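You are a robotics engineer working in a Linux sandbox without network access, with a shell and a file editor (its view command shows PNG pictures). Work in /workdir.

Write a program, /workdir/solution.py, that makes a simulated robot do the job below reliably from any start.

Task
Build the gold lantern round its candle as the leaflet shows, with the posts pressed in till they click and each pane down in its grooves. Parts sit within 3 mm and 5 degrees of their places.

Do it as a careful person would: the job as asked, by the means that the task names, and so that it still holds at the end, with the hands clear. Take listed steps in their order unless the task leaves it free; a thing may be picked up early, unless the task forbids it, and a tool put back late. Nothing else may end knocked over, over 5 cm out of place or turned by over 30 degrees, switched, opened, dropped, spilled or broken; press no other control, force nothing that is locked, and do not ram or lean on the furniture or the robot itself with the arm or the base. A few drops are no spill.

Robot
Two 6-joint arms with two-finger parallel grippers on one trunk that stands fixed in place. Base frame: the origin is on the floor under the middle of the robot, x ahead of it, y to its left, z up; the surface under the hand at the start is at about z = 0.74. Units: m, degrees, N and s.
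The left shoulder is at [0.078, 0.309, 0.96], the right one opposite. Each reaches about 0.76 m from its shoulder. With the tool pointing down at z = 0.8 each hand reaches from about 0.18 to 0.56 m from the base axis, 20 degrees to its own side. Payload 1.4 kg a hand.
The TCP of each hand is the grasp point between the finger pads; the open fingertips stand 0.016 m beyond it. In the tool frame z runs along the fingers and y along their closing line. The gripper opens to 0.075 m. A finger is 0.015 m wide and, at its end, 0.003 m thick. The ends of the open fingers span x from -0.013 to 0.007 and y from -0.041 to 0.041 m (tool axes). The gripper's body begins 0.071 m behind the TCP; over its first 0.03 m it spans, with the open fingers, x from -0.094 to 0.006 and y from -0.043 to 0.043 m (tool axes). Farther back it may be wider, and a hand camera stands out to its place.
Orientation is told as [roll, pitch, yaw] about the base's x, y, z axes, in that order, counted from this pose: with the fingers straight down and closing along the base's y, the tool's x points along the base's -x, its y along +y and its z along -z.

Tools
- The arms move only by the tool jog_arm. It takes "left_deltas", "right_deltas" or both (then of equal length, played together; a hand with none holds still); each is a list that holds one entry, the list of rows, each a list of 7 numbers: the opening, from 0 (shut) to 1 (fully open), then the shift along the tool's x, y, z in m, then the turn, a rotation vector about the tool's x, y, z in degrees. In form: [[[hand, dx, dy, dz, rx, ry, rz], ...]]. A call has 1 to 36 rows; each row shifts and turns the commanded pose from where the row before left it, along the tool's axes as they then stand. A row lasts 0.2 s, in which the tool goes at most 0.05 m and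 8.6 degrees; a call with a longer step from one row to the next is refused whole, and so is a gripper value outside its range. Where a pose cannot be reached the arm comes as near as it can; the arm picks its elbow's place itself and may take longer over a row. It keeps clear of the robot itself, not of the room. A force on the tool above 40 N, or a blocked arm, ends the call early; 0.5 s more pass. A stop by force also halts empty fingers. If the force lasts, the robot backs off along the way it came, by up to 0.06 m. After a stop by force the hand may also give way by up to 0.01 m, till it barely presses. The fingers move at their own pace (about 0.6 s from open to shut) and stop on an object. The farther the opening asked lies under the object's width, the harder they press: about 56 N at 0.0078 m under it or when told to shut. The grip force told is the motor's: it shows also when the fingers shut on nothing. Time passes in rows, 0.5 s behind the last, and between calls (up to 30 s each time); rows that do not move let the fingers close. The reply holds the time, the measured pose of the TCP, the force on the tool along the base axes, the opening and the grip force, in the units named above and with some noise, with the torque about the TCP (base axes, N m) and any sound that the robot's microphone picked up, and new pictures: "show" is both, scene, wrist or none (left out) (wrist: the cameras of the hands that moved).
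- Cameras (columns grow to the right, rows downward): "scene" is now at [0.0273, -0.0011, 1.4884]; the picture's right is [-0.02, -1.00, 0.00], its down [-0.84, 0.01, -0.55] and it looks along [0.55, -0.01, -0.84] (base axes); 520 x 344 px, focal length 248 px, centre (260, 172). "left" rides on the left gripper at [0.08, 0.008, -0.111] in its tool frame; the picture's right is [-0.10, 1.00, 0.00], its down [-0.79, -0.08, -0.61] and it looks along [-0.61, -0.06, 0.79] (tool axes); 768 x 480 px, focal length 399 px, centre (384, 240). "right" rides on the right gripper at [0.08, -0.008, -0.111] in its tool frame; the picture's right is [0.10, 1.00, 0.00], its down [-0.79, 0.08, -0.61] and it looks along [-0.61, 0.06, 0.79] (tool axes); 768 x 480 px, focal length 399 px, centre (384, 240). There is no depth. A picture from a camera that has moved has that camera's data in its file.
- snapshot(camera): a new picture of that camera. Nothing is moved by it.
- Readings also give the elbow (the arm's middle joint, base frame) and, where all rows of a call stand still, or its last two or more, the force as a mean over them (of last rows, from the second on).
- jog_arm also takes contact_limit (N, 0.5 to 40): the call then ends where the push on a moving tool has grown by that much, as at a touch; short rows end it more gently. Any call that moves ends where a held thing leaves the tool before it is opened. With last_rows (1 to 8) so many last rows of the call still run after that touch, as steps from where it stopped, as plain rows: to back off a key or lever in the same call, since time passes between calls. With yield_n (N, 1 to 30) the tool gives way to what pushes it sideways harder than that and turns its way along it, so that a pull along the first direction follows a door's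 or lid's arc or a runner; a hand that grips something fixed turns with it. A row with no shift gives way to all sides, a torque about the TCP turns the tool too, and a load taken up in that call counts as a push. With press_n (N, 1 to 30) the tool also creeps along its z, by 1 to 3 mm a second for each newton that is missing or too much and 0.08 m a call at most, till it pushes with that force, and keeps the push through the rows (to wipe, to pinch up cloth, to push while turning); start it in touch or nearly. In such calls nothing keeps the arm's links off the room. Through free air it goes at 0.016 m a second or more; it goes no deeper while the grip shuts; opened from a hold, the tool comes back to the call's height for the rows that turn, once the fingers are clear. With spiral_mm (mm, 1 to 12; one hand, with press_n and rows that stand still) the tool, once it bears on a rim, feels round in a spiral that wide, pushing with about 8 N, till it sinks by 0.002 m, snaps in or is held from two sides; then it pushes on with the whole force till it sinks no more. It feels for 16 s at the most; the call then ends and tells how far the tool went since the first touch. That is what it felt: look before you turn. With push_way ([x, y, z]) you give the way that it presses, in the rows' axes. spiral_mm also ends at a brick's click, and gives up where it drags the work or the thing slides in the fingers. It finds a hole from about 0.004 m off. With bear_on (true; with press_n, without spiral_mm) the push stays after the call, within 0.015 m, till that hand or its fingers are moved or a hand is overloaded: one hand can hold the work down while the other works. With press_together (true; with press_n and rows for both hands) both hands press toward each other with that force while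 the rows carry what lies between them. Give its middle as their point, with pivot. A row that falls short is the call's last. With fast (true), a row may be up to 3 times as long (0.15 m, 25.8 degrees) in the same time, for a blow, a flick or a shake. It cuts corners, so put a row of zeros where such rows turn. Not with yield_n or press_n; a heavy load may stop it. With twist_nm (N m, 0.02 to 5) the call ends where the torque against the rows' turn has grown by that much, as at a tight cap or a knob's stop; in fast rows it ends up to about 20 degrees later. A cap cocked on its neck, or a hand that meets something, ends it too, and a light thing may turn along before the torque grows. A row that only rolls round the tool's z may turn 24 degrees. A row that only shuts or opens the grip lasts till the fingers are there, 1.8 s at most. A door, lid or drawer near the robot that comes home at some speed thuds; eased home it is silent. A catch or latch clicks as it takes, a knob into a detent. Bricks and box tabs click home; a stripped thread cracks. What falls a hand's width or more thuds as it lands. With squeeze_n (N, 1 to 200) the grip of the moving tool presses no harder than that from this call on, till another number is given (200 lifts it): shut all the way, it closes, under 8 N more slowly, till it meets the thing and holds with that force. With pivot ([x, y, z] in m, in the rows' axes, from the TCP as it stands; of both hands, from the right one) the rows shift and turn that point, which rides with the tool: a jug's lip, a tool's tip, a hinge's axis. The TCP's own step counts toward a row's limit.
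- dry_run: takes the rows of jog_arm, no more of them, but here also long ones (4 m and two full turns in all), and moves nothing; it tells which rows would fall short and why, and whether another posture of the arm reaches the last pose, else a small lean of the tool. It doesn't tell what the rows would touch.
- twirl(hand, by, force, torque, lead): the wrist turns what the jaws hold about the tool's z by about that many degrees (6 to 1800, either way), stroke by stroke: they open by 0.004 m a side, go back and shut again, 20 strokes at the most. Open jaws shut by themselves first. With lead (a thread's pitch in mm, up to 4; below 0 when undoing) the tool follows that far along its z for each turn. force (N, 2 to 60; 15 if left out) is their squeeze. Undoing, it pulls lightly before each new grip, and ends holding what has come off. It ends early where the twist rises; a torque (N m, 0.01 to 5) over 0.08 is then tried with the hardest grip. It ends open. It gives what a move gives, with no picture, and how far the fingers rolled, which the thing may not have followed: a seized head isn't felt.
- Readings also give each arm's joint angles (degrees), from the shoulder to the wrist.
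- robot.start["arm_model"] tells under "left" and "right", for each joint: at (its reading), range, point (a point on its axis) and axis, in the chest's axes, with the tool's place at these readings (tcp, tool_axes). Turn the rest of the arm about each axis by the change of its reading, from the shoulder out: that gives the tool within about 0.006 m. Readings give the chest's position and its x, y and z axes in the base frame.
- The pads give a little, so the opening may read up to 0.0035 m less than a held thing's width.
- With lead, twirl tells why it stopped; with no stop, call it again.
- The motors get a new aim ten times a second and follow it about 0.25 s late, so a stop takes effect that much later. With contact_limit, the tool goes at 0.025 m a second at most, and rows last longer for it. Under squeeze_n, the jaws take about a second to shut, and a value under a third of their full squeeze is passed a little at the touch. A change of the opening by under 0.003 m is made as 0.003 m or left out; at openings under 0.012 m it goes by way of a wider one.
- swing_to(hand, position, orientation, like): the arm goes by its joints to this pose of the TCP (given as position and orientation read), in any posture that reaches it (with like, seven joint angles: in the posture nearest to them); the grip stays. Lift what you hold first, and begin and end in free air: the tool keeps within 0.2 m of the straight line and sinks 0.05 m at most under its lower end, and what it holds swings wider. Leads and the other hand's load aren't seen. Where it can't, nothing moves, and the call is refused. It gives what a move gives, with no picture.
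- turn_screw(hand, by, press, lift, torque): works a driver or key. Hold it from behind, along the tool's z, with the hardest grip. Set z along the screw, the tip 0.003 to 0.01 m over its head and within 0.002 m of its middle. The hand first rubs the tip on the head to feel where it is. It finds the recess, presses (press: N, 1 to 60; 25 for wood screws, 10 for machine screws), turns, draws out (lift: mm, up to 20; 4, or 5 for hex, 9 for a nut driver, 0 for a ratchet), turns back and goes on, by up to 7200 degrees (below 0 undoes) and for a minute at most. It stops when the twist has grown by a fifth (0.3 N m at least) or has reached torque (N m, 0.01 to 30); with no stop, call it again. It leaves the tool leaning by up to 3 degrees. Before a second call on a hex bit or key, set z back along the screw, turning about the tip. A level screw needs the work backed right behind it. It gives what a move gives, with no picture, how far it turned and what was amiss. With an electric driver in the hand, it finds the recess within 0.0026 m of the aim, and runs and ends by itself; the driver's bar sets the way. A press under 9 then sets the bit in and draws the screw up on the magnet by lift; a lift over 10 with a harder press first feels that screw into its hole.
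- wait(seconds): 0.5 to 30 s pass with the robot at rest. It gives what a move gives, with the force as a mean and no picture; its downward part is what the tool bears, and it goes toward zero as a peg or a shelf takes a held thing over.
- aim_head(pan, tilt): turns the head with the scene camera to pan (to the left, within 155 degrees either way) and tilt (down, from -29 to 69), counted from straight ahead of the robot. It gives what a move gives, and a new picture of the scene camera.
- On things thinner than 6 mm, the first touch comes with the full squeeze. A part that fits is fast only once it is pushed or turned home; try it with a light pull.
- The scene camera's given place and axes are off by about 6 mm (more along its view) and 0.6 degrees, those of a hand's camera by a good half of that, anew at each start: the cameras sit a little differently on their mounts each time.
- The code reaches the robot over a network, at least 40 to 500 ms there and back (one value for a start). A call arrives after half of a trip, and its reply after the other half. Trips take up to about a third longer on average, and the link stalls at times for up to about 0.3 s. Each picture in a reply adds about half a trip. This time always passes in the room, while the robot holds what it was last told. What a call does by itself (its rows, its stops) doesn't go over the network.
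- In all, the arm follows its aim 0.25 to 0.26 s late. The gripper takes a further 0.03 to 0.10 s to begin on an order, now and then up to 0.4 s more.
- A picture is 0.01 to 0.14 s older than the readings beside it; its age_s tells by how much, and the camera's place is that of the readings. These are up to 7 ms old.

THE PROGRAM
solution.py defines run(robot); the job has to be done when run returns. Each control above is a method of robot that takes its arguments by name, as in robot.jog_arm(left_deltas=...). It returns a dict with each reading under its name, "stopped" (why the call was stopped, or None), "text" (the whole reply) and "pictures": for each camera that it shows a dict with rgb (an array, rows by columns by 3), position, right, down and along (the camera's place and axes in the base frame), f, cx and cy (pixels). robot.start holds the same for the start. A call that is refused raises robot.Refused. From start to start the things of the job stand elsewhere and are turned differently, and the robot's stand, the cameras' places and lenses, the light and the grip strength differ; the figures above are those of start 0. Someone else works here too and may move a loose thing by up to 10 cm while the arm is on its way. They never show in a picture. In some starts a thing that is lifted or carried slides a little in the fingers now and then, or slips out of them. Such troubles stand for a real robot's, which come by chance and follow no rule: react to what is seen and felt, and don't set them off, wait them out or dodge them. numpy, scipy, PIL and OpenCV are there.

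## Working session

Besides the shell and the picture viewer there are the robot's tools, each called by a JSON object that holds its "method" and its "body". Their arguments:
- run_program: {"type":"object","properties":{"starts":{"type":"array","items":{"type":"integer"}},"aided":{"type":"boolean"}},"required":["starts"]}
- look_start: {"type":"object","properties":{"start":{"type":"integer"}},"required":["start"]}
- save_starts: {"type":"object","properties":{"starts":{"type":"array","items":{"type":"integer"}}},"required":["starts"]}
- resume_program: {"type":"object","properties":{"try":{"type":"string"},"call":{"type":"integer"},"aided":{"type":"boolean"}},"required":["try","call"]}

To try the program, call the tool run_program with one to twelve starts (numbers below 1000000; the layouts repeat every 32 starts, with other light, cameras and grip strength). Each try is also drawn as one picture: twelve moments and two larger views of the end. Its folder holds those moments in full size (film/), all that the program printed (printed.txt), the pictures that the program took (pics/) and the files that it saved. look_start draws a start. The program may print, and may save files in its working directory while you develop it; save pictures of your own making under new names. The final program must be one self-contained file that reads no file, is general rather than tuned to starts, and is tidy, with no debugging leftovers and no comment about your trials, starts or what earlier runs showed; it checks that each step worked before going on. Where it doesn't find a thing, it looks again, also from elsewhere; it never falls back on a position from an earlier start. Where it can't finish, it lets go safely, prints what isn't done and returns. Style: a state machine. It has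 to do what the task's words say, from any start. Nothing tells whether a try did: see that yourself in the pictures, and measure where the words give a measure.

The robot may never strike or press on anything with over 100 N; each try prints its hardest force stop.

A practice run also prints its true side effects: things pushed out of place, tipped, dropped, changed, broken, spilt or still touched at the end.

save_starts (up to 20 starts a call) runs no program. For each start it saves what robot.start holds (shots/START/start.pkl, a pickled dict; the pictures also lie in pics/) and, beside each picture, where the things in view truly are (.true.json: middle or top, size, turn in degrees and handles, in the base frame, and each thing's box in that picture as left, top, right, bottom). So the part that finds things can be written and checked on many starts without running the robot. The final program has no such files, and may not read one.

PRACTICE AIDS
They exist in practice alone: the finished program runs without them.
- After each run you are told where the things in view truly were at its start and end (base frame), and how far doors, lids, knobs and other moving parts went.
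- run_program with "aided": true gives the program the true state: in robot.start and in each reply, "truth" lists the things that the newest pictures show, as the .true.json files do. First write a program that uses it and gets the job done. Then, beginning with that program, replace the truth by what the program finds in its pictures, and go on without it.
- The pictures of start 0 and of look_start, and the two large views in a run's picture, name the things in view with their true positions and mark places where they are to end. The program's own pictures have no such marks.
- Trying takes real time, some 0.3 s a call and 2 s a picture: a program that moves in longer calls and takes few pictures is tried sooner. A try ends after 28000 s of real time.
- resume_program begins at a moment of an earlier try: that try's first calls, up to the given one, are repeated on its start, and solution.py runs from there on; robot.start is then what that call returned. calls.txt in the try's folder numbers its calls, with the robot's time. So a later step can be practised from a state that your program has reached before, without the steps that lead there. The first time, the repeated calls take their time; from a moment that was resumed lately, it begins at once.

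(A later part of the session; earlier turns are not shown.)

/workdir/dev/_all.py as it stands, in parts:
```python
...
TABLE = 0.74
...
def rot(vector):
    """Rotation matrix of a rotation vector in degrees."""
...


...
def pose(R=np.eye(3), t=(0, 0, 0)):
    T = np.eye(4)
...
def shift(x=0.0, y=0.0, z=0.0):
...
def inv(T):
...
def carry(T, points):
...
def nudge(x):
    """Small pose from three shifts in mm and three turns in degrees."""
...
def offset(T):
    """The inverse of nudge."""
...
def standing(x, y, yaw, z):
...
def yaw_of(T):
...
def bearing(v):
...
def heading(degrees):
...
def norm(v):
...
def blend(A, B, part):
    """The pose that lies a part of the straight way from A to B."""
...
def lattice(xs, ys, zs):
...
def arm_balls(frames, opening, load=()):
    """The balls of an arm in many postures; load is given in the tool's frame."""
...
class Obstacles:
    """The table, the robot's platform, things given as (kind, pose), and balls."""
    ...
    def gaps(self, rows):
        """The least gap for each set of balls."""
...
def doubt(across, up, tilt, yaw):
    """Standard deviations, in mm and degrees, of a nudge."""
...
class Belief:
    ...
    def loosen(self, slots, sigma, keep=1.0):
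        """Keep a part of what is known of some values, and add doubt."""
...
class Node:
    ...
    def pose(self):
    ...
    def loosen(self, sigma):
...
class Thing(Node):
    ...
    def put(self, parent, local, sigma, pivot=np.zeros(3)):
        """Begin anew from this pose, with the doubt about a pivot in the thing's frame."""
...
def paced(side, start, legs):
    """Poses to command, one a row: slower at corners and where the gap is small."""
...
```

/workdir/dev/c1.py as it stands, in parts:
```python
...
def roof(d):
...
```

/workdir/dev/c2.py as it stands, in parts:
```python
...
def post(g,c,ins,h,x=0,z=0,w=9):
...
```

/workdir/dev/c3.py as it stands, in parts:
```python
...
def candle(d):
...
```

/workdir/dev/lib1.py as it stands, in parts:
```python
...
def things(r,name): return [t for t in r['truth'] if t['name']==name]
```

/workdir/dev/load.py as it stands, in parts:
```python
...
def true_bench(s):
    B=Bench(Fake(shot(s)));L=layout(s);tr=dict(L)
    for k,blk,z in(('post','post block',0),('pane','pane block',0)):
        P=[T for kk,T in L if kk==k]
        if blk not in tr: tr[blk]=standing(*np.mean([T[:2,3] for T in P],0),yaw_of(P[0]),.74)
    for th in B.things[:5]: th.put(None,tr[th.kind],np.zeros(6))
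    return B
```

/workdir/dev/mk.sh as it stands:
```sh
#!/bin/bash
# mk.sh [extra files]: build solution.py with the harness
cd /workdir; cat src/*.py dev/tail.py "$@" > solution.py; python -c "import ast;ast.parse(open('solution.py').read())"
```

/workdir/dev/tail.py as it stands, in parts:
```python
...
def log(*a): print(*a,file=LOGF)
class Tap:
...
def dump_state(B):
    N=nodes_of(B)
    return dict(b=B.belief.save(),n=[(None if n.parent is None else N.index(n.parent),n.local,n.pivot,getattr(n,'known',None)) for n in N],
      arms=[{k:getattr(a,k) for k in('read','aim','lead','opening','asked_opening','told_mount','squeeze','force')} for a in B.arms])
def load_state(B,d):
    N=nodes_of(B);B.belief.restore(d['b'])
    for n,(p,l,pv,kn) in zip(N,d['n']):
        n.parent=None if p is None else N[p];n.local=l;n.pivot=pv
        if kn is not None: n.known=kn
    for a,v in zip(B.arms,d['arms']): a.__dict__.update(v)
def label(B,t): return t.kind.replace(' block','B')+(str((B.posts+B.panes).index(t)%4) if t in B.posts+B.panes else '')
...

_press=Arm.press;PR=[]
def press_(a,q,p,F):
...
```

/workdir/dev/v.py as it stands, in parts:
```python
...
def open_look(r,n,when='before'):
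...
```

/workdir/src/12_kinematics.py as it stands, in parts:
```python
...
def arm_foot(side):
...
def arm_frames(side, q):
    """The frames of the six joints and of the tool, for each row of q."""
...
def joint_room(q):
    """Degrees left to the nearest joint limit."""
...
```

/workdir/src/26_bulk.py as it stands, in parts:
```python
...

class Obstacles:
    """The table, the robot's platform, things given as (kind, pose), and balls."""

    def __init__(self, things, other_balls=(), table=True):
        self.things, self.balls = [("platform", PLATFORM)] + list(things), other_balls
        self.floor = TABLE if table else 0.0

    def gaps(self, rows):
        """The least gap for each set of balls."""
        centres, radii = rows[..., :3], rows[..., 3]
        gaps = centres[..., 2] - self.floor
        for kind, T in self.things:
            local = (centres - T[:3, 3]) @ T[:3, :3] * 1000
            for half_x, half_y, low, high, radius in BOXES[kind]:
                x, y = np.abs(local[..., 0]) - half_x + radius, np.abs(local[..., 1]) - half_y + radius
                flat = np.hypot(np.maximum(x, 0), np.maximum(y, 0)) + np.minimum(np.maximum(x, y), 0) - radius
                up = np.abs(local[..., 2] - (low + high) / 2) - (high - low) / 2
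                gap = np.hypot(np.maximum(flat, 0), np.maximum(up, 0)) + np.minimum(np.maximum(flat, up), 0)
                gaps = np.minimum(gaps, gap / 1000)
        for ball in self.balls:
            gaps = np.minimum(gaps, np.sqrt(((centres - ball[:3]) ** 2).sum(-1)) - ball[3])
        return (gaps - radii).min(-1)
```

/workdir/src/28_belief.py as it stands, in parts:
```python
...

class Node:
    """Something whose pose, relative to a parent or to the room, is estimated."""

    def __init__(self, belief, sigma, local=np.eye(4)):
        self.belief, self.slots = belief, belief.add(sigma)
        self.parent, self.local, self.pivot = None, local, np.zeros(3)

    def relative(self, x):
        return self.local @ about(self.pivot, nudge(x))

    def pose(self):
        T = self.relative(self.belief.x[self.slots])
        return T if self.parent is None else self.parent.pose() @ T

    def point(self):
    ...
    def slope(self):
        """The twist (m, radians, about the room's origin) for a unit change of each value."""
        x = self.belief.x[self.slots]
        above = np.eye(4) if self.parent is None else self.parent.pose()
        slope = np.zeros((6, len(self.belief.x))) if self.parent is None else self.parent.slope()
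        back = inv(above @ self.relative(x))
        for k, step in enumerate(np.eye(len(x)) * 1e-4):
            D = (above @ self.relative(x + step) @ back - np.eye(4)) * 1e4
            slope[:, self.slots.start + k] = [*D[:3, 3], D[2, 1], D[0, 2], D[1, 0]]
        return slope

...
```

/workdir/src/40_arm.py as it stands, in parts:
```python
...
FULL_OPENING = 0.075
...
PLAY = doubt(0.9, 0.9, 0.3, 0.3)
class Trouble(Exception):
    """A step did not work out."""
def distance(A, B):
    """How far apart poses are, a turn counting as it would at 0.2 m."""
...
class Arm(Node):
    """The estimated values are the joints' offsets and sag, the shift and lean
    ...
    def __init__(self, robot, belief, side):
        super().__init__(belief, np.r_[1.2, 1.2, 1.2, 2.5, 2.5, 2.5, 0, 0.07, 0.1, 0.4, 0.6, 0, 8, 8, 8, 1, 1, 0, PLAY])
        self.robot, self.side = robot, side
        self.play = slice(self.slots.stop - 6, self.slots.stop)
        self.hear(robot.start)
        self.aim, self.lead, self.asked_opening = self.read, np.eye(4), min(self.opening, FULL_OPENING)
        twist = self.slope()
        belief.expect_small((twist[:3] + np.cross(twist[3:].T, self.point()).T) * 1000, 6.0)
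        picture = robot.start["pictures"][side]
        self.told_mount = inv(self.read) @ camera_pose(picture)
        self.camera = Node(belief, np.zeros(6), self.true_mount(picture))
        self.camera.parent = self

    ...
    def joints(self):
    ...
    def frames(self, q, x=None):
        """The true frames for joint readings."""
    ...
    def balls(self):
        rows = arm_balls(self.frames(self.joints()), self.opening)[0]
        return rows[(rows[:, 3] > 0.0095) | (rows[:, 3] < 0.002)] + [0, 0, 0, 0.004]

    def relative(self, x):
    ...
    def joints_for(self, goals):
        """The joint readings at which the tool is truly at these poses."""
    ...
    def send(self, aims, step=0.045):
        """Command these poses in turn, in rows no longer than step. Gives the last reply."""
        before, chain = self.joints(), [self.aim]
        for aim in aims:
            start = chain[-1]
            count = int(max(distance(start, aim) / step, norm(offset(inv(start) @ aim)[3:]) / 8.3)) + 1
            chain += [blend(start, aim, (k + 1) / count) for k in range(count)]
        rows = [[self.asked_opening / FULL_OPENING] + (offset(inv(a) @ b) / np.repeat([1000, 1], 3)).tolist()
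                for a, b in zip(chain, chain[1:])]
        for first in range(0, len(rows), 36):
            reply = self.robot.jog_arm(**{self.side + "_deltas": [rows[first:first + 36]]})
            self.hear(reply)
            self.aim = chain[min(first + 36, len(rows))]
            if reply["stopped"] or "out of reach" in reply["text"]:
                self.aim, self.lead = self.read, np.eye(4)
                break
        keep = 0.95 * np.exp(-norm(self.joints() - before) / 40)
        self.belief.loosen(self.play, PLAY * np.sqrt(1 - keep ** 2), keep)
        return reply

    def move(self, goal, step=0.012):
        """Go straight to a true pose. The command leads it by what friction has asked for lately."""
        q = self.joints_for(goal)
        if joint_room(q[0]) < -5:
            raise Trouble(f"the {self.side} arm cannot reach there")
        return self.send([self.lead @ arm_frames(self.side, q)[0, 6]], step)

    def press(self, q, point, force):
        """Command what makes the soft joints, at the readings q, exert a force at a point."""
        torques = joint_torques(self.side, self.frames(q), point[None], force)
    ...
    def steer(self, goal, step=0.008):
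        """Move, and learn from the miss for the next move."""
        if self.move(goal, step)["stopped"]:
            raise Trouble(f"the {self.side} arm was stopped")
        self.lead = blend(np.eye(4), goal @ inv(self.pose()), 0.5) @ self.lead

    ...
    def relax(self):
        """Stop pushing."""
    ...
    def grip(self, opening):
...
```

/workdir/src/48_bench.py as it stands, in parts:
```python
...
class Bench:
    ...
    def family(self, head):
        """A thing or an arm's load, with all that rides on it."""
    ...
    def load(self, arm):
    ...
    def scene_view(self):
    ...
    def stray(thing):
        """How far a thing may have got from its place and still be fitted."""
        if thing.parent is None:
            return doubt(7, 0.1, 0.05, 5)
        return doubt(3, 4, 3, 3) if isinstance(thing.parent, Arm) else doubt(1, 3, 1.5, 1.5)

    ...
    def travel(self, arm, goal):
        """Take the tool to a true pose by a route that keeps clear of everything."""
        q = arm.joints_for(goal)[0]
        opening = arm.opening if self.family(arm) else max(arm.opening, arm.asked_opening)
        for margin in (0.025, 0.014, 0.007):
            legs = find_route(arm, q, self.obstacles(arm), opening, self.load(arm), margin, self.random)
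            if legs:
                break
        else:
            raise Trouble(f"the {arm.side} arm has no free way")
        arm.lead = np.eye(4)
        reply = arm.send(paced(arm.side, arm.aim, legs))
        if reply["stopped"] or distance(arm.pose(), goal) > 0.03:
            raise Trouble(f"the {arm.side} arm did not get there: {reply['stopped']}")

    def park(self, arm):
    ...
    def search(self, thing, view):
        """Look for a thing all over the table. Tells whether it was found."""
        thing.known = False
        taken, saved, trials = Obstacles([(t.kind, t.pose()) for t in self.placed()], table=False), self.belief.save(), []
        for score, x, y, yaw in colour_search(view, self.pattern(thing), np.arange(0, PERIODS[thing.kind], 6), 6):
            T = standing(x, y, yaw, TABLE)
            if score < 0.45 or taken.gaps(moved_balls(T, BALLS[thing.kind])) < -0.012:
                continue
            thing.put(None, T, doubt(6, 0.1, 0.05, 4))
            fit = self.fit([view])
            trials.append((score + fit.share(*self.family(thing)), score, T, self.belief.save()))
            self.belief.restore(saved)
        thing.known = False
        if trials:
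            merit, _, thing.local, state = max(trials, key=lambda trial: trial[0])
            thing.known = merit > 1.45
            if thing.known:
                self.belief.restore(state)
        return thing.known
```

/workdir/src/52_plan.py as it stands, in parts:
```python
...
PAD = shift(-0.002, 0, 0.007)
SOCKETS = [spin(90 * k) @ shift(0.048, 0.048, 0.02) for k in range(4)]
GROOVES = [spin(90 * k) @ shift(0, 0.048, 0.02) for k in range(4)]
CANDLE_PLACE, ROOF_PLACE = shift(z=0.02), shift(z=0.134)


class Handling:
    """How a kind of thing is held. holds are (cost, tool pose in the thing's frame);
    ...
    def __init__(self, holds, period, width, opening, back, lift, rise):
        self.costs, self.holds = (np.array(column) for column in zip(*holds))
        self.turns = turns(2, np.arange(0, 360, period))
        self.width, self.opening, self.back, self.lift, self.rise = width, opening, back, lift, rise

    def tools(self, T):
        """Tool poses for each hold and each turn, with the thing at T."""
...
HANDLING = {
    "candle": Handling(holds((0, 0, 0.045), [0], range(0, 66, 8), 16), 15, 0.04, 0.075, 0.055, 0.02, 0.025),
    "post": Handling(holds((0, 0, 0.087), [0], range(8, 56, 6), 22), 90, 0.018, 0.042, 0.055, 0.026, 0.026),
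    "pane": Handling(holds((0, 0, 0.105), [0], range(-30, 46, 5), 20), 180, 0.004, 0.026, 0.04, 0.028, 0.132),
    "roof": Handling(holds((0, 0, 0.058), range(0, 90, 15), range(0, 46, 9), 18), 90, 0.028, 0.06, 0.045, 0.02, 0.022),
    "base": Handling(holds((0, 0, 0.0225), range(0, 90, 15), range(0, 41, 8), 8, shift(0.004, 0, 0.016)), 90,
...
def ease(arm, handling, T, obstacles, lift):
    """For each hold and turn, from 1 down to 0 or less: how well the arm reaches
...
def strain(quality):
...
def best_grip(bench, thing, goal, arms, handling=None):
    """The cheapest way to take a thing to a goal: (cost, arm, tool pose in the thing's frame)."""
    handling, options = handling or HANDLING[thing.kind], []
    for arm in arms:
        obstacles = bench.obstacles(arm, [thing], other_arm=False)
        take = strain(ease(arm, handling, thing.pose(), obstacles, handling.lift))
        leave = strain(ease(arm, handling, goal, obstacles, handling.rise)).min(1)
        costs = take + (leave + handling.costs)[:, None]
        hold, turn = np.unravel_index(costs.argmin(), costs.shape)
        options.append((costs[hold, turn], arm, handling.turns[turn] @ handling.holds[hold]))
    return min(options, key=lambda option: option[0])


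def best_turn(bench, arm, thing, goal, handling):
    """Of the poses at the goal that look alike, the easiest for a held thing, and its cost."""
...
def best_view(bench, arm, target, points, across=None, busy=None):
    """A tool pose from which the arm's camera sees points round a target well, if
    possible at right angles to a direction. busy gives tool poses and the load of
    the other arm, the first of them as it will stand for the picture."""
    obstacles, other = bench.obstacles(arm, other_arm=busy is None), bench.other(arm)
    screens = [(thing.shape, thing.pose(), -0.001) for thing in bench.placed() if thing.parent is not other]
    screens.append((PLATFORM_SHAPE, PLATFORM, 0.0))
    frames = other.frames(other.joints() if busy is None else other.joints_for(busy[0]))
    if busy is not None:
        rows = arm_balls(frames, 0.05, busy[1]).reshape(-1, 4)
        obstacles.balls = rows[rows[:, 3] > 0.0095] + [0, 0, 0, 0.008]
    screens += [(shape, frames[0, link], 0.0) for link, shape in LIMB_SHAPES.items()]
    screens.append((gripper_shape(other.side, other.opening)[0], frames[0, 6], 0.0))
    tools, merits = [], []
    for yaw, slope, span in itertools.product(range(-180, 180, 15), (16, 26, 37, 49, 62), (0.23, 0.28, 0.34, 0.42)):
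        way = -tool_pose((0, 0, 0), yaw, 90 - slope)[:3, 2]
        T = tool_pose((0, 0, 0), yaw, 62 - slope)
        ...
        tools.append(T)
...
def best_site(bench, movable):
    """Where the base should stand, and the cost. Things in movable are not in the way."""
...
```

```bash
cd /workdir; cat > src/56_skills.py <<'E'
# --------------------------------------------------------------------------
# Taking things and setting them in
# --------------------------------------------------------------------------
def see(bench, wanted, *arms):
    """Look with these hands, and insist that the wanted things show where they should."""
    for _ in range(2):
        seen, _ = bench.look(*arms)
        lost = [thing for thing in wanted if thing not in seen]
        if not lost:
            return
    raise Trouble(f"the {lost[0].kind} is not seen where it should be")


def make_room(bench, arm, tools):
    """Send the other arm away if it is near these poses of this arm."""
    rows = arm_balls(arm.frames(arm.joints_for(np.array(tools))), FULL_OPENING, bench.load(arm))
    if Obstacles([], bench.other(arm).balls(), table=False).gaps(rows).min() < 0.012:
        bench.park(bench.other(arm))


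def take(bench, arm, thing, hold, handling):
    """Grip a thing with the tool at hold, given in the thing's frame."""
    def short_of(length):
        return thing.pose() @ hold @ shift(z=-length)

    arm.asked_opening = handling.opening
    for _ in range(3):
        make_room(bench, arm, [short_of(handling.back), short_of(0)])
        bench.travel(arm, short_of(handling.back))
        see(bench, [thing], arm)
        if distance(arm.pose(), short_of(handling.back)) < 0.015:
            break
    arm.settle(short_of(handling.back - 0.015), 0.003)
    arm.steer(short_of(0.006))
    see(bench, [thing], arm)
    arm.settle(short_of(0), 0.0014)
    arm.grip(0.0)
    if not max(0.0015, handling.width - 0.004) < arm.opening < handling.width + 0.002:
        raise Trouble(f"the fingers missed the {thing.kind}")
    hold = hold @ nudge(offset(inv(short_of(0)) @ arm.pose()) * [1, 0, 1, 0, 1, 0])
    if thing.parent is not None:
        thing.parent.loosen(JOSTLED)
    thing.put(arm, inv(hold), doubt(1, 1, 1.5, 1), (hold @ PAD)[:3, 3])


class Carry:
    """A thing in a hand, bound for a place on another thing."""

    def __init__(self, bench, thing, onto, place):
        self.bench, self.thing, self.onto, self.place = bench, thing, onto, place
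        self.arm, self.eyes, self.handling = thing.parent, [thing.parent], HANDLING[thing.kind]
        self.place = place @ best_turn(bench, self.arm, thing, onto.pose() @ place, self.handling)[0]

    def tool(self, away):
        """The tool's pose when the thing is this far away from its place."""
        return self.onto.pose() @ self.place @ away @ inv(self.thing.pose()) @ self.arm.pose()

    def away(self):
        return inv(self.onto.pose() @ self.place) @ self.thing.pose()

    def height(self):
        return self.away()[2, 3]

    def look(self):
        see(self.bench, [self.thing], *self.eyes)

    def arrive(self, landmarks):
        """Come over the place, and see the thing and the landmarks."""
        for _ in range(3):
            over = self.tool(shift(z=self.handling.rise))
            make_room(self.bench, self.arm, [over, self.tool(np.eye(4))])
            self.bench.travel(self.arm, over)
            self.thing.loosen(doubt(1, 1, 1, 1))
            see(self.bench, [self.thing] + landmarks, self.arm)
            if distance(self.arm.pose(), self.tool(shift(z=self.handling.rise))) < 0.02:
                return
        raise Trouble(f"the {self.thing.kind} does not get over its place")

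    def watch(self, points, across):
        """Bring the other hand to where it sees some points at the place, across a direction."""
        other, points = self.bench.other(self.arm), carry(self.onto.pose() @ self.place, points)
        tools = np.array([self.tool(shift(z=self.handling.rise * part)) for part in (1, 0.5, 0)])
        goal = best_view(self.bench, other, points.mean(0), points, across, (tools, self.bench.load(self.arm)))
        if goal is not None:
            other.asked_opening = FULL_OPENING
            self.bench.travel(other, goal)
            self.bench.look(other)
            self.eyes = [self.arm, other]

    def steer(self, *aways):
        for away in aways:
            self.arm.steer(self.tool(away))

    def settle(self, away, tolerance):
        self.arm.settle(self.tool(away), tolerance, inv(self.arm.pose()) @ self.thing.pose())

    def touched(self):
        """Look again after a touch, which may have moved things a little."""
        self.thing.loosen(doubt(0.3, 0.5, 0.4, 0.3))
        self.onto.loosen(JOSTLED)
        self.bench.belief.loosen(self.arm.play, PLAY * 0.7)
        self.look()

    def let_go(self):
        self.arm.relax()
        self.arm.grip(self.handling.opening)
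        self.thing.put(self.onto, self.place, self.handling.seated)
        self.onto.loosen(JOSTLED)
        self.arm.steer(self.arm.pose() @ shift(z=-self.handling.back), 0.012)
        self.look()


def lower_candle(job):
    job.arrive([job.onto])
    job.steer(shift(z=0.016))
    job.look()
    job.settle(shift(z=0.012), 0.0012)
    job.steer(shift(z=0.006), shift(z=0.002), shift(z=-0.001))
    job.touched()
    if job.height() > 0.003:
        raise Trouble("the candle did not go into the ring")


def press_post(job):
    arm = job.arm
    job.arrive([job.onto])
    job.watch(lattice((-0.011, 0.011), (-0.011, 0.011), (0.002, 0.015, 0.04)),
              heading(bearing(job.thing.point() - arm.camera.point())))
    for _ in range(4):
        job.steer(shift(z=0.021))
        job.look()
        job.steer(shift(z=0.018))
        job.settle(shift(z=0.0155), 0.0009)
        job.steer(shift(z=0.012), shift(z=0.008), shift(z=0.004))
        if job.height() < 0.009:
            break
        arm.relax()
    else:
        raise Trouble("the post does not find its socket")
    job.steer(shift(z=0.001))
    q, point = arm.joints(), job.thing.point()
    for force in range(8, 50, 4):
        reply = arm.press(q, point, -Z * force)
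        if "snap" in reply["text"] or reply["stopped"]:
            break
    arm.press(q, point, -Z * 3)
    arm.press(q, point, -Z * 0)
    if "snap" not in reply["text"]:
        raise Trouble("the post did not click")


def slide_pane(job):
    """One corner goes into its groove first, and its post guides the other corner in."""
    def cocked(x, z, tilt=3.0):
        return pose(rot(Y * tilt), (x / 1000, 0, POST_HEIGHT + z / 1000))

    job.arrive([])
    job.watch(lattice((-0.043, -0.035, 0.035, 0.043), [0], (0.11, 0.123, 0.135)),
              (job.onto.pose() @ job.place)[:3, 0])
    for _ in range(4):
        job.steer(cocked(-1, 11))
        job.look()
        job.steer(cocked(-1, 7))
        job.settle(cocked(-1.2, 4.5), 0.0009)
        job.steer(cocked(-1.2, 1.5), cocked(-1, -1), cocked(0.6, -3), cocked(1.2, -6), cocked(1.2, -9, 2))
        job.touched()
        if job.height() < POST_HEIGHT - 0.005:
            break
        job.arm.relax()
    else:
        raise Trouble("the pane does not find its grooves")
    for z in (0.105, 0.09, 0.07, 0.05, 0.03, 0.012, 0.003, -0.002):
        job.steer(shift(z=z))
    job.touched()


def lower_roof(job):
    job.arrive([])
    job.watch(lattice((-0.06, 0.06), (-0.06, 0.06), (-0.01, 0.01, 0.03)),
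              heading(bearing(job.thing.point() - job.arm.camera.point())))
    job.steer(shift(z=0.016))
    job.look()
    job.settle(shift(z=0.011), 0.001)
    for z in (0.008, 0.005, 0.002, -0.001, -0.004):
        job.steer(shift(z=z))
    job.touched()


E
python - <<'E'
p='/workdir/src/52_plan.py';s=open(p).read()
s=s.replace('''CANDLE_PLACE, ROOF_PLACE = shift(z=0.02), shift(z=0.134)
''','''CANDLE_PLACE, ROOF_PLACE = shift(z=0.02), shift(z=0.134)
POST_HEIGHT = 0.12
JOSTLED = doubt(0.5, 0, 0, 0.5)
''')
s=s.replace("        self.width, self.opening, self.back, self.lift, self.rise = width, opening, back, lift, rise\n","        self.width, self.opening, self.back, self.lift, self.rise = width, opening, back, lift, rise\n        self.seated = doubt(0.5, 2, 0.7, 0.7)\n")
open(p,'w').write(s)
E
cat >> dev/tail.py <<'E'
def resume(robot,path):
    robot=Tap(robot);st=robot.start;robot.start=pickle.load(open('/workdir/shots/0/start.pkl','rb'));B=Bench(robot)
    load_state(B,pickle.load(open(path,'rb')));robot.start=st
    return robot,B
E
cat > dev/x4.py <<'E'
def fetch(B,th,goal):
    H=HANDLING[th.kind];c,arm,hold=best_grip(B,th,goal,B.arms);print(th.kind,round(c,2),arm.side)
    take(B,arm,th,hold,H);arm.relax();arm.steer(shift(z=H.lift+.002)@arm.pose());see(B,[th],arm)
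def run(robot):
    robot,B=resume(robot,'/workdir/runs/014_start6/state_163.pkl')
    fetch(B,B.candle,B.base.pose()@CANDLE_PLACE) if 0 else 0
    panes=sorted(B.panes,key=lambda p:norm(p.point()[:2]-arm_foot('right')[:2]))
    for th,place in zip(panes,sorted(GROOVES,key=lambda S:-norm((B.base.pose()@S)[:2,3]-arm_foot('right')[:2]))):
        fetch(B,th,B.base.pose()@place)
        job=Carry(B,th,B.base,place);slide_pane(job);print('in',offset(job.away()));job.let_go();print('left',offset(job.away()))
    pickle.dump(dump_state(B),open('state_%d.pkl'%robot.n,'wb'))
    fetch(B,B.roof,B.base.pose()@ROOF_PLACE)
    job=Carry(B,B.roof,B.base,ROOF_PLACE);lower_roof(job);print('in',offset(job.away()));job.let_go();print('left',offset(job.away()))
E
dev/mk.sh dev/x4.py; cat > dev/lg.sh <<'E'
#!/bin/bash
# lg.sh run from to [grep -v pattern]
f=$(ls -d /workdir/runs/$(printf %03d $((10#${1%_*})))_*${1#*_}/log.txt 2>/dev/null || ls -d /workdir/runs/$(printf %03d $((10#$1)))_*/log.txt)
awk -v a=$2 -v b=$3 '{if ($0 ~ /^ *[0-9]+ (t|LOOK)/) n=$1; if (n>=a && n<=b) print}' $f | grep -Ev "${4:-xxxx}" | sed 's/  */ /g; s/rows sum//; s/\[ /[/g; s/ \]/]/g' | cut -c1-210
E
chmod +x dev/lg.sh
```

```text
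(no output)
```

{"method": "resume_program", "body": {"try": "014_start6", "call": 163, "aided": true}}

```text
start 6: the program crashed; ended at 233 s after 2 calls; force stops 0; side effects: none; picture: runs/015_start6/film.png
truly, at the start (base frame, m): lantern base middle [0.363, -0.038, 0.754], turned -152.0 degrees; lantern candle middle [0.444, -0.173, 0.78], turned 25.0 degrees; lantern roof middle [0.279, 0.23, 0.776], turned -21.0 degrees; trellis pane middle [0.381, -0.325, 0.804], turned -74.0 degrees; trellis pane middle [0.429, -0.312, 0.804], turned -74.0 degrees; trellis pane middle [0.477, -0.298, 0.804], turned -74.0 degrees; trellis pane middle [0.525, -0.285, 0.804], turned -74.0 degrees; lantern post middle [0.501, 0.422, 0.813], turned -98.0 degrees; lantern post middle [0.492, 0.363, 0.813], turned -98.0 degrees; lantern post middle [0.484, 0.303, 0.813], turned -98.0 degrees; lantern post middle [0.475, 0.244, 0.813], turned -98.0 degrees; slotted block middle [0.453, -0.305, 0.753], turned -74.0 degrees; post block middle [0.488, 0.333, 0.75], turned -98.0 degrees
truly, at the end (base frame, m): lantern base middle [0.363, -0.038, 0.754], turned -152.0 degrees; lantern candle middle [0.444, -0.173, 0.78], turned 25.0 degrees; lantern roof middle [0.279, 0.23, 0.776], turned -21.0 degrees; trellis pane middle [0.381, -0.325, 0.804], turned -74.0 degrees; trellis pane middle [0.429, -0.312, 0.804], turned -74.0 degrees; trellis pane middle [0.477, -0.298, 0.804], turned -74.0 degrees; trellis pane middle [0.525, -0.285, 0.804], turned -74.0 degrees; lantern post middle [0.298, -0.019, 0.814], turned -152.0 degrees; lantern post middle [0.382, 0.027, 0.814], turned -151.0 degrees; lantern post middle [0.343, -0.103, 0.814],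 turned -151.0 degrees; lantern post middle [0.428, -0.057, 0.814], turned -151.0 degrees; slotted block middle [0.453, -0.305, 0.753], turned -74.0 degrees; large crystal ball middle [0.46, -0.575, 0.757], turned -90.0 degrees; small crystal ball middle [0.46, -0.66, 0.755], turned -90.0 degrees; cross arm middle [0.325, -0.725, 0.761], turned -90.0 degrees; crystal drop middle [0.54, -0.655, 0.776], turned -90.0 degrees
pane inf left
Traceback (most recent call last):
  File "solution.py", line 1613, in run
    fetch(B,th,B.base.pose()@place)
    ~~~~~^^^^^^^^^^^^^^^^^^^^^^^^^^
  File "solution.py", line 1607, in fetch
    take(B,arm,th,hold,H);arm.relax();arm.steer(shift(z=H.lift+.002)@arm.pose());see(B,[th],arm)
    ~~~~^^^^^^^^^^^^^^^^^
  File "solution.py", line 1372, in take
    bench.travel(arm, short_of(handling.back))
    ~~~~~~~~~~~~^^^^^^^^^^^^^^^^^^^^^^^^^^^^^^
  File "solution.py", line 1145, in travel
    raise Trouble(f"the {arm.side} arm did not get there: {reply['stopped']}")
<run_path>.Trouble: the left arm did not get there: None
```

```bash
cd /workdir; python - <<'E'
p='/workdir/src/28_belief.py';s=open(p).read()
s=s.replace('''class Node:
    """Something whose pose, relative to a parent or to the room, is estimated."""
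''','''class Room:
    """The frame in which all poses are finally given."""

    def pose(self):
        return np.eye(4)

    def slope(self):
        return 0.0

    def loosen(self, sigma):
        pass


ROOM = Room()


class Node:
    """Something whose pose, relative to a parent, is estimated."""
''')
s=s.replace("self.parent, self.local, self.pivot = None, local, np.zeros(3)","self.parent, self.local, self.pivot = ROOM, local, np.zeros(3)")
s=s.replace('''        T = self.relative(self.belief.x[self.slots])
        return T if self.parent is None else self.parent.pose() @ T
''','''        return self.parent.pose() @ self.relative(self.belief.x[self.slots])
''')
s=s.replace('''        above = np.eye(4) if self.parent is None else self.parent.pose()
        slope = np.zeros((6, len(self.belief.x))) if self.parent is None else self.parent.slope()
''','''        above, slope = self.parent.pose(), np.zeros((6, len(self.belief.x))) + self.parent.slope()
''')
open(p,'w').write(s)
p='/workdir/src/48_bench.py';s=open(p).read()
s=s.replace("thing.parent is None","thing.parent is ROOM").replace("thing.put(None,","thing.put(ROOM,")
open(p,'w').write(s)
p='/workdir/src/56_skills.py';s=open(p).read()
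s=s.replace('''    if thing.parent is not None:
        thing.parent.loosen(JOSTLED)
''','''    thing.parent.loosen(JOSTLED)
''')
s=s.replace('''        self.thing.put(self.onto, self.place, self.handling.seated)
''','''        if self.onto is ROOM:
            T = self.thing.pose()
            self.thing.put(ROOM, standing(*T[:2, 3], yaw_of(T), TABLE), doubt(2.5, 0.1, 0.05, 1.5))
        else:
            self.thing.put(self.onto, self.place, doubt(0.5, 2, 0.7, 0.7))
''')
s=s.replace('''def lower_candle(job):''','''def lower_base(job):
    bench, arm, over = job.bench, job.arm, shift(z=job.handling.rise)
    path = np.array([blend(arm.pose(), job.tool(over), part) for part in np.linspace(0, 1, 25)])
    make_room(bench, arm, path[::4])
    q, obstacles = arm.joints_for(path), bench.obstacles(arm)
    obstacles.floor = 0.0
    gaps = obstacles.gaps(arm_balls(arm.frames(q), arm.opening, bench.load(arm)))
    if joint_room(q).min() > 0 and gaps.min() > min(0.008, gaps[0] - 0.001):
        arm.steer(job.tool(over), 0.012)
    else:
        job.arrive([])
    job.thing.loosen(doubt(1, 1, 1, 1))
    job.look()
    job.steer(shift(z=0.004), shift(z=-0.001))


def lower_candle(job):''')
open(p,'w').write(s)
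p='/workdir/src/52_plan.py';s=open(p).read()
s=s.replace("        self.seated = doubt(0.5, 2, 0.7, 0.7)\n","")
s=s.replace('''        obstacles = bench.obstacles(arm, [thing], other_arm=False)
        take = strain(ease(arm, handling, thing.pose(), obstacles, handling.lift))
        leave = strain(ease(arm, handling, goal, obstacles, handling.rise)).min(1)
''','''        here, there = (bench.obstacles(arm, without, other_arm=False) for without in ([thing], bench.family(thing)))
        take = strain(ease(arm, handling, thing.pose(), here, handling.lift))
        leave = strain(ease(arm, handling, goal, there, handling.rise)).min(1)
''')
open(p,'w').write(s)
p='/workdir/dev/tail.py';s=open(p).read()
s=s.replace("None if n.parent is None else","None if n.parent is ROOM else").replace("n.parent=None if p is None","n.parent=ROOM if p is None")
open(p,'w').write(s)
p='/workdir/dev/load.py';s=open(p).read()
s=s.replace("th.put(None","th.put(ROOM")
open(p,'w').write(s)
E
cat > src/60_machine.py <<'E'
# --------------------------------------------------------------------------
# The state machine. Each state is a method that returns the next one.
# --------------------------------------------------------------------------
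class Builder:
    def __init__(self, robot):
        self.robot, self.bench = robot, Bench(robot)
        self.sited, self.troubles = False, 0

    def run(self, state):
        while state:
            try:
                state = state()
            except (Trouble, self.robot.Refused) as trouble:
                print("Trouble:", trouble)
                self.troubles += 1
                state = None

    def begin(self):
        self.robot.aim_head(pan=0, tilt=52)
        return self.survey

    def survey(self):
        bench = self.bench
        for arm in bench.arms:
            bench.park(arm)
        view = bench.scene_view()
        for thing in bench.things[:5]:
            if not bench.search(thing, view):
                raise Trouble(f"the {thing.kind} is not found")
        for arm in bench.arms:
            bench.look(arm)
        return self.decide

    def free(self, places, parts):
        """The places on the base that none of these parts is in."""
        taken = [part.local for part in parts if part.parent is self.bench.base]
        return [place for place in places if all(norm(place[:3, 3] - T[:3, 3]) > 0.01 for T in taken)]

    def decide(self):
        bench = self.bench
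        if not self.sited:
            return self.site_base
        if bench.candle.parent is not bench.base:
            return self.set_candle
        if self.free(SOCKETS, bench.posts):
            return self.set_post
        if self.free(GROOVES, bench.panes):
            return self.set_pane
        if bench.roof.parent is not bench.base:
            return self.set_roof
        return self.inspect

    def fetch(self, things, onto, place):
        """Lift whichever of these things is easiest to take to a place."""
        bench, goal = self.bench, onto.pose() @ place
        options = [(*best_grip(bench, thing, goal, bench.arms), thing) for thing in things]
        cost, arm, hold, thing = min(options, key=lambda option: option[0])
        if cost == np.inf:
            raise Trouble(f"no hand can take a {thing.kind} to its place")
        handling = HANDLING[thing.kind]
        take(bench, arm, thing, hold, handling)
        arm.relax()
        arm.steer(shift(z=handling.lift + 0.002) @ arm.pose())
        see(bench, [thing], arm)
        return Carry(bench, thing, onto, place)

    def site_base(self):
        bench = self.bench
        cost, site = best_site(bench, bench.family(bench.base))
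        if bench.candle.parent is ROOM and best_site(bench, [bench.base, bench.candle])[0] < cost - 0.3:
            return self.set_candle
        if distance(site, bench.base.pose()) > 0.001:
            job = self.fetch([bench.base], ROOM, site)
            lower_base(job)
            job.let_go()
        self.sited = True
        return self.decide

    def set_candle(self):
        job = self.fetch([self.bench.candle], self.bench.base, CANDLE_PLACE)
        lower_candle(job)
        job.let_go()
        return self.decide

    def farthest(self, places, arm):
        return max(places, key=lambda place: norm((self.bench.base.pose() @ place)[:2, 3] - arm_foot(arm.side)[:2]))

    def set_post(self):
        bench = self.bench
        socket = self.farthest(self.free(SOCKETS, bench.posts), bench.left)
        job = self.fetch([post for post in bench.posts if post.parent is not bench.base], bench.base, socket)
        press_post(job)
        job.let_go()
        return self.decide

    def set_pane(self):
        bench = self.bench
        groove = self.farthest(self.free(GROOVES, bench.panes), bench.right)
        job = self.fetch([pane for pane in bench.panes if pane.parent is not bench.base], bench.base, groove)
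        slide_pane(job)
        job.let_go()
        return self.decide

    def set_roof(self):
        job = self.fetch([self.bench.roof], self.bench.base, ROOF_PLACE)
        lower_roof(job)
        job.let_go()
        return self.decide

    def inspect(self):
        for arm in self.bench.arms:
            self.bench.park(arm)


def run(robot):
    builder = Builder(robot)
    builder.run(builder.begin)
E
python - <<'E'
p='/workdir/dev/tail.py';s=open(p).read()
s=s[:s.index("def resume(")]
s=s[:s.index("_press=Arm.press")]
s+='''
_let=Carry.let_go
def let_(j):
    a=offset(j.away());_let(j);log('   LEFT',label(j.bench,j.thing),j.arm.side,a,offset(j.away()))
Carry.let_go=let_
RESUME=None
def plain(b): return {k:v for k,v in b.__dict__.items() if k not in('robot','bench')}
def wrap_state(name):
    f=getattr(Builder,name)
    def g(b):
        log('%4d'%b.robot.n,'t STATE',name)
        pickle.dump((dump_state(b.bench),plain(b),name),open('state_%03d.pkl'%b.robot.n,'wb'))
        try: return f(b)
        except Exception as e:
            log('%4d'%b.robot.n,'t TROUBLE',repr(e));print(b.robot.n,name,end=' ');raise
    setattr(Builder,name,g)
for n_ in [n for n,f in Builder.__dict__.items() if callable(f) and n not in('__init__','run','decide') and f.__code__.co_argcount==1 and n.split('_')[0] in('survey','site','set','inspect','recover','draw','return','give','raise','right','find','regrip','mend')]: wrap_state(n_)
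def run(robot):
    robot=Tap(robot);t0=time.time()
    if RESUME:
        st=robot.start;robot.start=pickle.load(open('/workdir/shots/0/start.pkl','rb'));b=Builder(robot);robot.start=st
        d,pl,name=pickle.load(open(RESUME,'rb'));load_state(b.bench,d);b.__dict__.update(pl);b.run(getattr(b,name))
    else:
        b=Builder(robot);b.run(b.begin)
    print('calls',robot.n,'pics',len(robot.pics),'real s',round(time.time()-t0),'cpu',round(time.process_time()))
'''
open(p,'w').write(s)
E
dev/mk.sh
```

```text
(no output)
```

{"method": "run_program", "body": {"starts": [6], "aided": true}}

```text
start 6: the program ran to its end; ended at 53 s after 37 calls; force stops 0; side effects: none; picture: runs/016_start6/film.png
truly, at the start (base frame, m): lantern base middle [0.363, -0.038, 0.754], turned -152.0 degrees; lantern candle middle [0.444, -0.173, 0.78], turned 25.0 degrees; lantern roof middle [0.279, 0.23, 0.776], turned -21.0 degrees; trellis pane middle [0.381, -0.325, 0.804], turned -74.0 degrees; trellis pane middle [0.429, -0.312, 0.804], turned -74.0 degrees; trellis pane middle [0.477, -0.298, 0.804], turned -74.0 degrees; trellis pane middle [0.525, -0.285, 0.804], turned -74.0 degrees; lantern post middle [0.501, 0.422, 0.813], turned -98.0 degrees; lantern post middle [0.492, 0.363, 0.813], turned -98.0 degrees; lantern post middle [0.484, 0.303, 0.813], turned -98.0 degrees; lantern post middle [0.475, 0.244, 0.813], turned -98.0 degrees; slotted block middle [0.453, -0.305, 0.753], turned -74.0 degrees; post block middle [0.488, 0.333, 0.75], turned -98.0 degrees
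truly, at the end (base frame, m): lantern base middle [0.342, -0.048, 0.754], turned -176.0 degrees; lantern candle middle [0.444, -0.173, 0.78], turned 25.0 degrees; lantern roof middle [0.279, 0.23, 0.776], turned -21.0 degrees; trellis pane middle [0.381, -0.325, 0.804], turned -74.0 degrees; trellis pane middle [0.429, -0.312, 0.804], turned -74.0 degrees; trellis pane middle [0.477, -0.298, 0.804], turned -74.0 degrees; trellis pane middle [0.525, -0.285, 0.804], turned -74.0 degrees; lantern post middle [0.501, 0.422, 0.813], turned -98.0 degrees; lantern post middle [0.492, 0.363, 0.813], turned -98.0 degrees; lantern post middle [0.484, 0.303, 0.813], turned -98.0 degrees; slotted block middle [0.453, -0.305, 0.753], turned -74.0 degrees; lantern leaflet middle [0.732, -0.02, 0.873], turned -90.0 degrees; post block middle [0.488, 0.333, 0.75], turned -98.0 degrees
37 set_candle Trouble: the fingers missed the candle
calls 37 pics 11 real s 43 cpu 6
```

```bash
cd /workdir; dev/lg.sh 16 8 40 miss
```

```text
 8 LOOK l base:234/0.95 roof:40/0.60 postB:43/1.00 candle:68/0.90 post0:21/0.81 post1:36/0.67 post2:48/0.77 post3:17/0.94 0.2s
 9 t18.9 l 3  [-10.5 -1.3 13.1] at [360.3 -37.9 804.4] F [0.2, -0.1, 0.8] op 0.075 
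 settle 1 calls, left [0.33 0.14 -1.5 0.28 0.29 -0.27]
 10 t20.2 l 3  [-0.4 -0.2 19.7] at [363.4 -38. 786.2] F [-0.3, -0.4, 0.2] op 0.075 
 11 LOOK l base:210/0.93 postB:35/1.00 candle:42/0.88 post0:27/0.78 post1:41/0.76 post2:24/0.92 0.1s
 12 t21.8 l 2  [-2.2 1.2 7.4] at [365.4 -34.6 778.4] F [-0.1, 1.0, -0.7] op 0.075 
 settle 1 calls, left [-0.09 0.12 -0.24 0.05 -0.32 0.06]
 13 t23.2 l 2  [0. 0. 0.] at [365.5 -34.4 777.1] F [-2.7, 2.3, 0.1] op 0.0496 
 14 t24.3 l 2  [-0.9 -0.3 -10.6] at [365.4 -34. 777.9] F [-0.7, 0.1, -3.0] op 0.0496 
 15 LOOK l base:187/0.88 postB:63/0.98 candle:27/0.70 post0:49/0.90 post1:36/0.81 post2:20/0.90 0.1s
 16 t27.6 l 10  [28.9 -6.8 -6.6] at [349.1 -44.1 778.1] F [2.6, 0.8, -3.9] op 0.0496 
 17 LOOK l base:190/0.94 postB:5/0.20 paneB:16/1.00 candle:59/0.92 pane0:29/0.90 pane1:1/1.00 0.1s
 18 t29.4 l 3  [7.4 -4.6 -0.7] at [343.7 -47.9 779.1] F [2.2, 2.0, -3.3] op 0.0496 
 19 t30.5 l 2  [4.1 -1.6 3.2] at [342.9 -48.3 778.4] F [4.0, 1.8, -0.8] op 0.0496 
 20 t31.7 l 2  [-13.6 7.4 9.7] at [345.1 -46.3 777.7] F [-1.6, 3.2, -0.1] op 0.0496 
 21 t33.0 l 2  [0. 0. 0.] at [344.6 -45.6 778.2] F [0.7, -0.7, -0.4] op 0.0747 
 22 t34.6 l 4  [-0.8 2.5 -39.3] at [336.9 -44.8 813.3] F [-0.3, 0.6, -0.6] op 0.0747 
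 23 LOOK l base:211/0.96 postB:12/0.92 paneB:30/1.00 candle:21/0.90 pane0:26/1.00 pane1:63/0.90 pane2:1/1.00 0.1s
 LEFT base left [6.91 2.49 1.04 0.15 -0.81 0.92] [8.4 3.78 -0.01 -0. 0.01 1.41]
 23 t STATE set_candle
 24 t39.7 r 17  [-96.8 225.8 223.7] at [420.8 -169.5 843.6] F [-0.6, 0.7, -0.4] op 0.075 
 25 LOOK r base:56/0.88 paneB:40/1.00 candle:88/0.85 pane0:24/0.83 pane1:131/0.76 pane2:103/0.83 pane3:1/0.00 0.1s
 26 t41.5 r 3  [-6. -1.4 14.7] at [428.8 -171.5 829.1] F [-0.6, 0.2, -0.9] op 0.075 
 settle 1 calls, left [1.45 0.04 -1.24 0.15 0.25 0.07]
 27 t42.7 r 5  [-0.3 1.6 34.5] at [430.6 -171.6 825.5] F [0.2, 0.0, 0.0] op 0.075 ['right hand out of reach, approached as far as the arm can: row 2 (row 2: the arm would meet the other arm; short by 0.007 m an
 28 LOOK r base:61/0.92 paneB:34/1.00 candle:89/0.85 pane0:28/0.82 pane1:108/0.69 pane2:81/0.81 0.1s
 29 t44.1 r 7  [-0.9 1.1 52.7] at [430.6 -171.6 825.5] F [-1.1, -0.1, 0.6] op 0.075 ['right hand out of reach, approached as far as the arm can: row 1 (row 1: the arm would meet the other arm; short by 0.007 m 
 30 t45.1 r 8  [-1. 0.4 55.7] at [430.6 -171.6 825.5] F [-1.0, -0.1, -0.4] op 0.075 ['right hand out of reach, approached as far as the arm can: row 1 (row 1: the arm would meet the other arm; short by 0.007 m 
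 31 t46.0 r 8  [-0.9 0.5 55.7] at [430.7 -171.6 825.5] F [-0.7, 0.2, -0.5] op 0.075 ['right hand out of reach, approached as far as the arm can: row 1 (row 1: the arm would meet the other arm; short by 0.007 m 
 32 t47.0 r 8  [-0.7 0.4 55.6] at [430.7 -171.6 825.5] F [-0.6, -0.4, 0.2] op 0.075 ['right hand out of reach, approached as far as the arm can: row 1 (row 1: the arm would meet the other arm; short by 0.007 m 
 33 t48.0 r 8  [-0.7 0.5 55.6] at [430.7 -171.6 825.5] F [-1.0, 0.1, -0.1] op 0.075 ['right hand out of reach, approached as far as the arm can: row 1 (row 1: the arm would meet the other arm; short by 0.007 m 
 34 t49.0 r 8  [-0.7 0.5 55.6] at [430.7 -171.7 825.5] F [-0.6, 0.2, 0.5] op 0.075 ['right hand out of reach, approached as far as the arm can: row 1 (row 1: the arm would meet the other arm; short by 0.007 m a
 35 t49.9 r 8  [-0.7 0.7 55.6] at [430.7 -171.7 825.5] F [-0.7, -0.7, 0.6] op 0.075 ['right hand out of reach, approached as far as the arm can: row 1 (row 1: the arm would meet the other arm; short by 0.007 m 
 36 t50.9 r 8  [-0.6 0.7 55.6] at [430.8 -171.7 825.5] F [0.1, -0.5, 0.4] op 0.075 ['right hand out of reach, approached as far as the arm can: row 1 (row 1: the arm would meet the other arm; short by 0.007 m a
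 settle 8 calls, left [0.7 0.98 -37.15 -0.05 0.21 -0.31]
 37 t52.4 r 2  [0. 0. 0.] at [430.8 -171.4 825.4] F [-1.1, 0.2, 1.1] op 0.0 
```

```bash
cd /workdir; grep -m1 "out of reach" runs/016_start6/log.txt | cut -c100-600; sed -i 's/^exec(src\[src.index(.def nodes_of.):src.index(._judge=.)\])/&/' dev/v.py; cd dev; python - <<'E'
from v import *
B,V,P,L=open_look(16,28)
r=arm_balls(arm_frames('right',B.right.joints()),.075)[0];l=arm_balls(arm_frames('left',B.left.joints()),.075)[0]
d=np.linalg.norm(r[:,None,:3]-l[None,:,:3],axis=2)-r[:,3:]-l[:,3]
for k in np.argsort(d.ravel())[:5]:
    i,j=np.unravel_index(k,d.shape);print(round(d[i,j]*1000),i,j,carry(inv(B.right.read),r[i,:3])*1000,r[i,3],carry(inv(B.left.read),l[j,:3])*1000,l[j,3])
E
```

```text
ght hand out of reach, approached as far as the arm can: row 2 (row 2: the arm would meet the other arm; short by 0.007 m and 0.0 degrees)'] 
21 44 66 [ -6.   51.5 -56. ] 0.013 [-50.  -51.5 -56. ] 0.013
22 44 10 [ -6.   51.5 -56. ] 0.013 [-79. -30. -86.] 0.019
24 21 10 [ -9.  30. -86.] 0.019 [-79. -30. -86.] 0.019
28 41 66 [ -3.   48.5 -40. ] 0.01 [-50.  -51.5 -56. ] 0.013
29 45 10 [-28.   51.5 -56. ] 0.013 [-79. -30. -86.] 0.019
```

View /workdir/runs/016_start6/film.png

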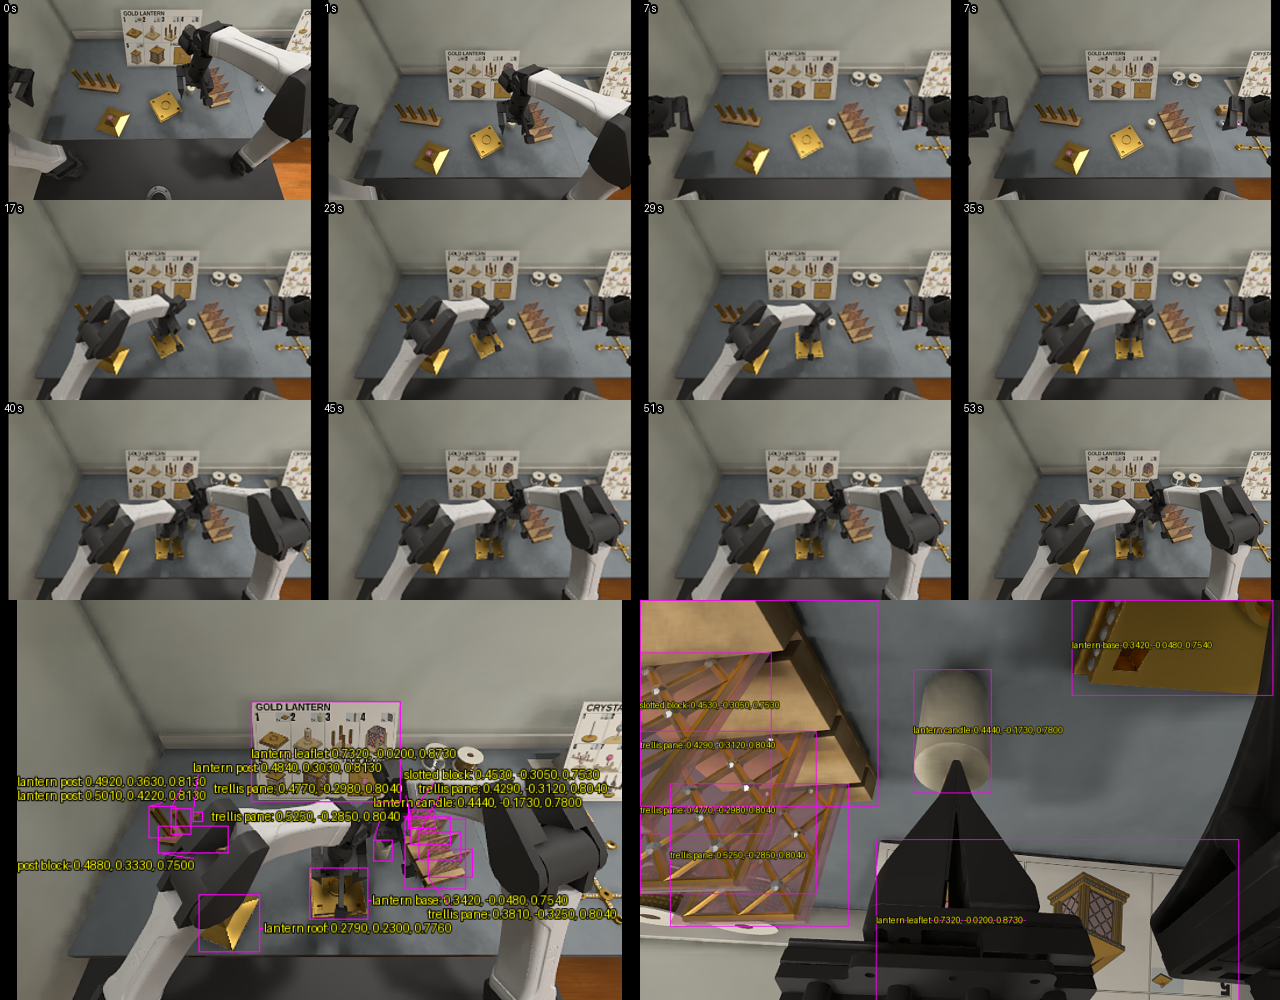

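```bash
cd /workdir; python - <<'E'
p='/workdir/src/40_arm.py';s=open(p).read()
s=s.replace('''        """Command these poses in turn, in rows no longer than step. Gives the last reply."""''','''        """Command these poses in turn, in rows no longer than step. Gives the text of the last reply."""''')
s=s.replace('''            if reply["stopped"] or "out of reach" in reply["text"]:
                self.aim, self.lead = self.read, np.eye(4)
                break
''','''            self.halted = reply["stopped"] or ("out of reach" if "out of reach" in reply["text"] else None)
            if self.halted:
                self.aim, self.lead = self.read, np.eye(4)
                break
''')
s=s.replace("        return reply\n","        return reply[\"text\"]\n")
s=s.replace('''        return self.send([self.lead @ arm_frames(self.side, q)[0, 6]], step)
''','''        self.send([self.lead @ arm_frames(self.side, q)[0, 6]], step)
        if self.halted:
            raise Trouble(f"the {self.side} arm was halted: {self.halted}")
''')
s=s.replace('''        if self.move(goal, step)["stopped"]:
            raise Trouble(f"the {self.side} arm was stopped")
''','''        self.move(goal, step)
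''')
s=s.replace("        self.robot, self.side = robot, side\n","        self.robot, self.side, self.halted = robot, side, None\n")
s=s.replace('''        rows = arm_balls(self.frames(self.joints()), self.opening)[0]
        return rows[(rows[:, 3] > 0.0095) | (rows[:, 3] < 0.002)] + [0, 0, 0, 0.004]
''','''        return shunned(arm_balls(self.frames(self.joints()), self.opening))
''')
open(p,'w').write(s)
p='/workdir/src/26_bulk.py';s=open(p).read()
s=s.replace('''class Obstacles:''','''def shunned(rows):
    """An arm's balls as the other arm has to treat them: fewer, and larger."""
    rows = rows.reshape(-1, 4)
    return rows[(rows[:, 3] > 0.0095) | (rows[:, 3] < 0.002)] + [0, 0, 0, 0.024]


class Obstacles:''')
open(p,'w').write(s)
p='/workdir/src/52_plan.py';s=open(p).read()
s=s.replace('''        rows = arm_balls(frames, 0.05, busy[1]).reshape(-1, 4)
        obstacles.balls = rows[rows[:, 3] > 0.0095] + [0, 0, 0, 0.008]
''','''        obstacles.balls = shunned(arm_balls(frames, 0.045, busy[1]))
''')
open(p,'w').write(s)
p='/workdir/src/48_bench.py';s=open(p).read()
s=s.replace('''        reply = arm.send(paced(arm.side, arm.aim, legs))
        if reply["stopped"] or distance(arm.pose(), goal) > 0.03:
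            raise Trouble(f"the {arm.side} arm did not get there: {reply['stopped']}")
''','''        arm.send(paced(arm.side, arm.aim, legs))
        if arm.halted or distance(arm.pose(), goal) > 0.03:
            raise Trouble(f"the {arm.side} arm did not get there: {arm.halted}")
''')
open(p,'w').write(s)
p='/workdir/src/56_skills.py';s=open(p).read()
s=s.replace('''        reply = arm.press(q, point, -Z * force)
        if "snap" in reply["text"] or reply["stopped"]:
            break
''','''        clicked = "snap" in arm.press(q, point, -Z * force)
        if clicked or arm.halted:
            break
''').replace('''    if "snap" not in reply["text"]:''','''    if not clicked:''')
s=s.replace('''        arm.steer(job.tool(over), 0.012)
''','''        for tool in path[6::6]:
            arm.steer(tool, 0.012)
''')
s=s.replace("    job.steer(shift(z=0.004), shift(z=-0.001))\n","    job.steer(shift(z=0.004), np.eye(4), shift(z=-0.003))\n")
open(p,'w').write(s)
p='/workdir/src/60_machine.py';s=open(p).read()
s=s.replace("        arm.steer(shift(z=handling.lift + 0.002) @ arm.pose())\n","        arm.settle(shift(z=handling.lift) @ arm.pose(), 0.002)\n")
open(p,'w').write(s)
E
dev/mk.sh
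```

```text
(no output)
```

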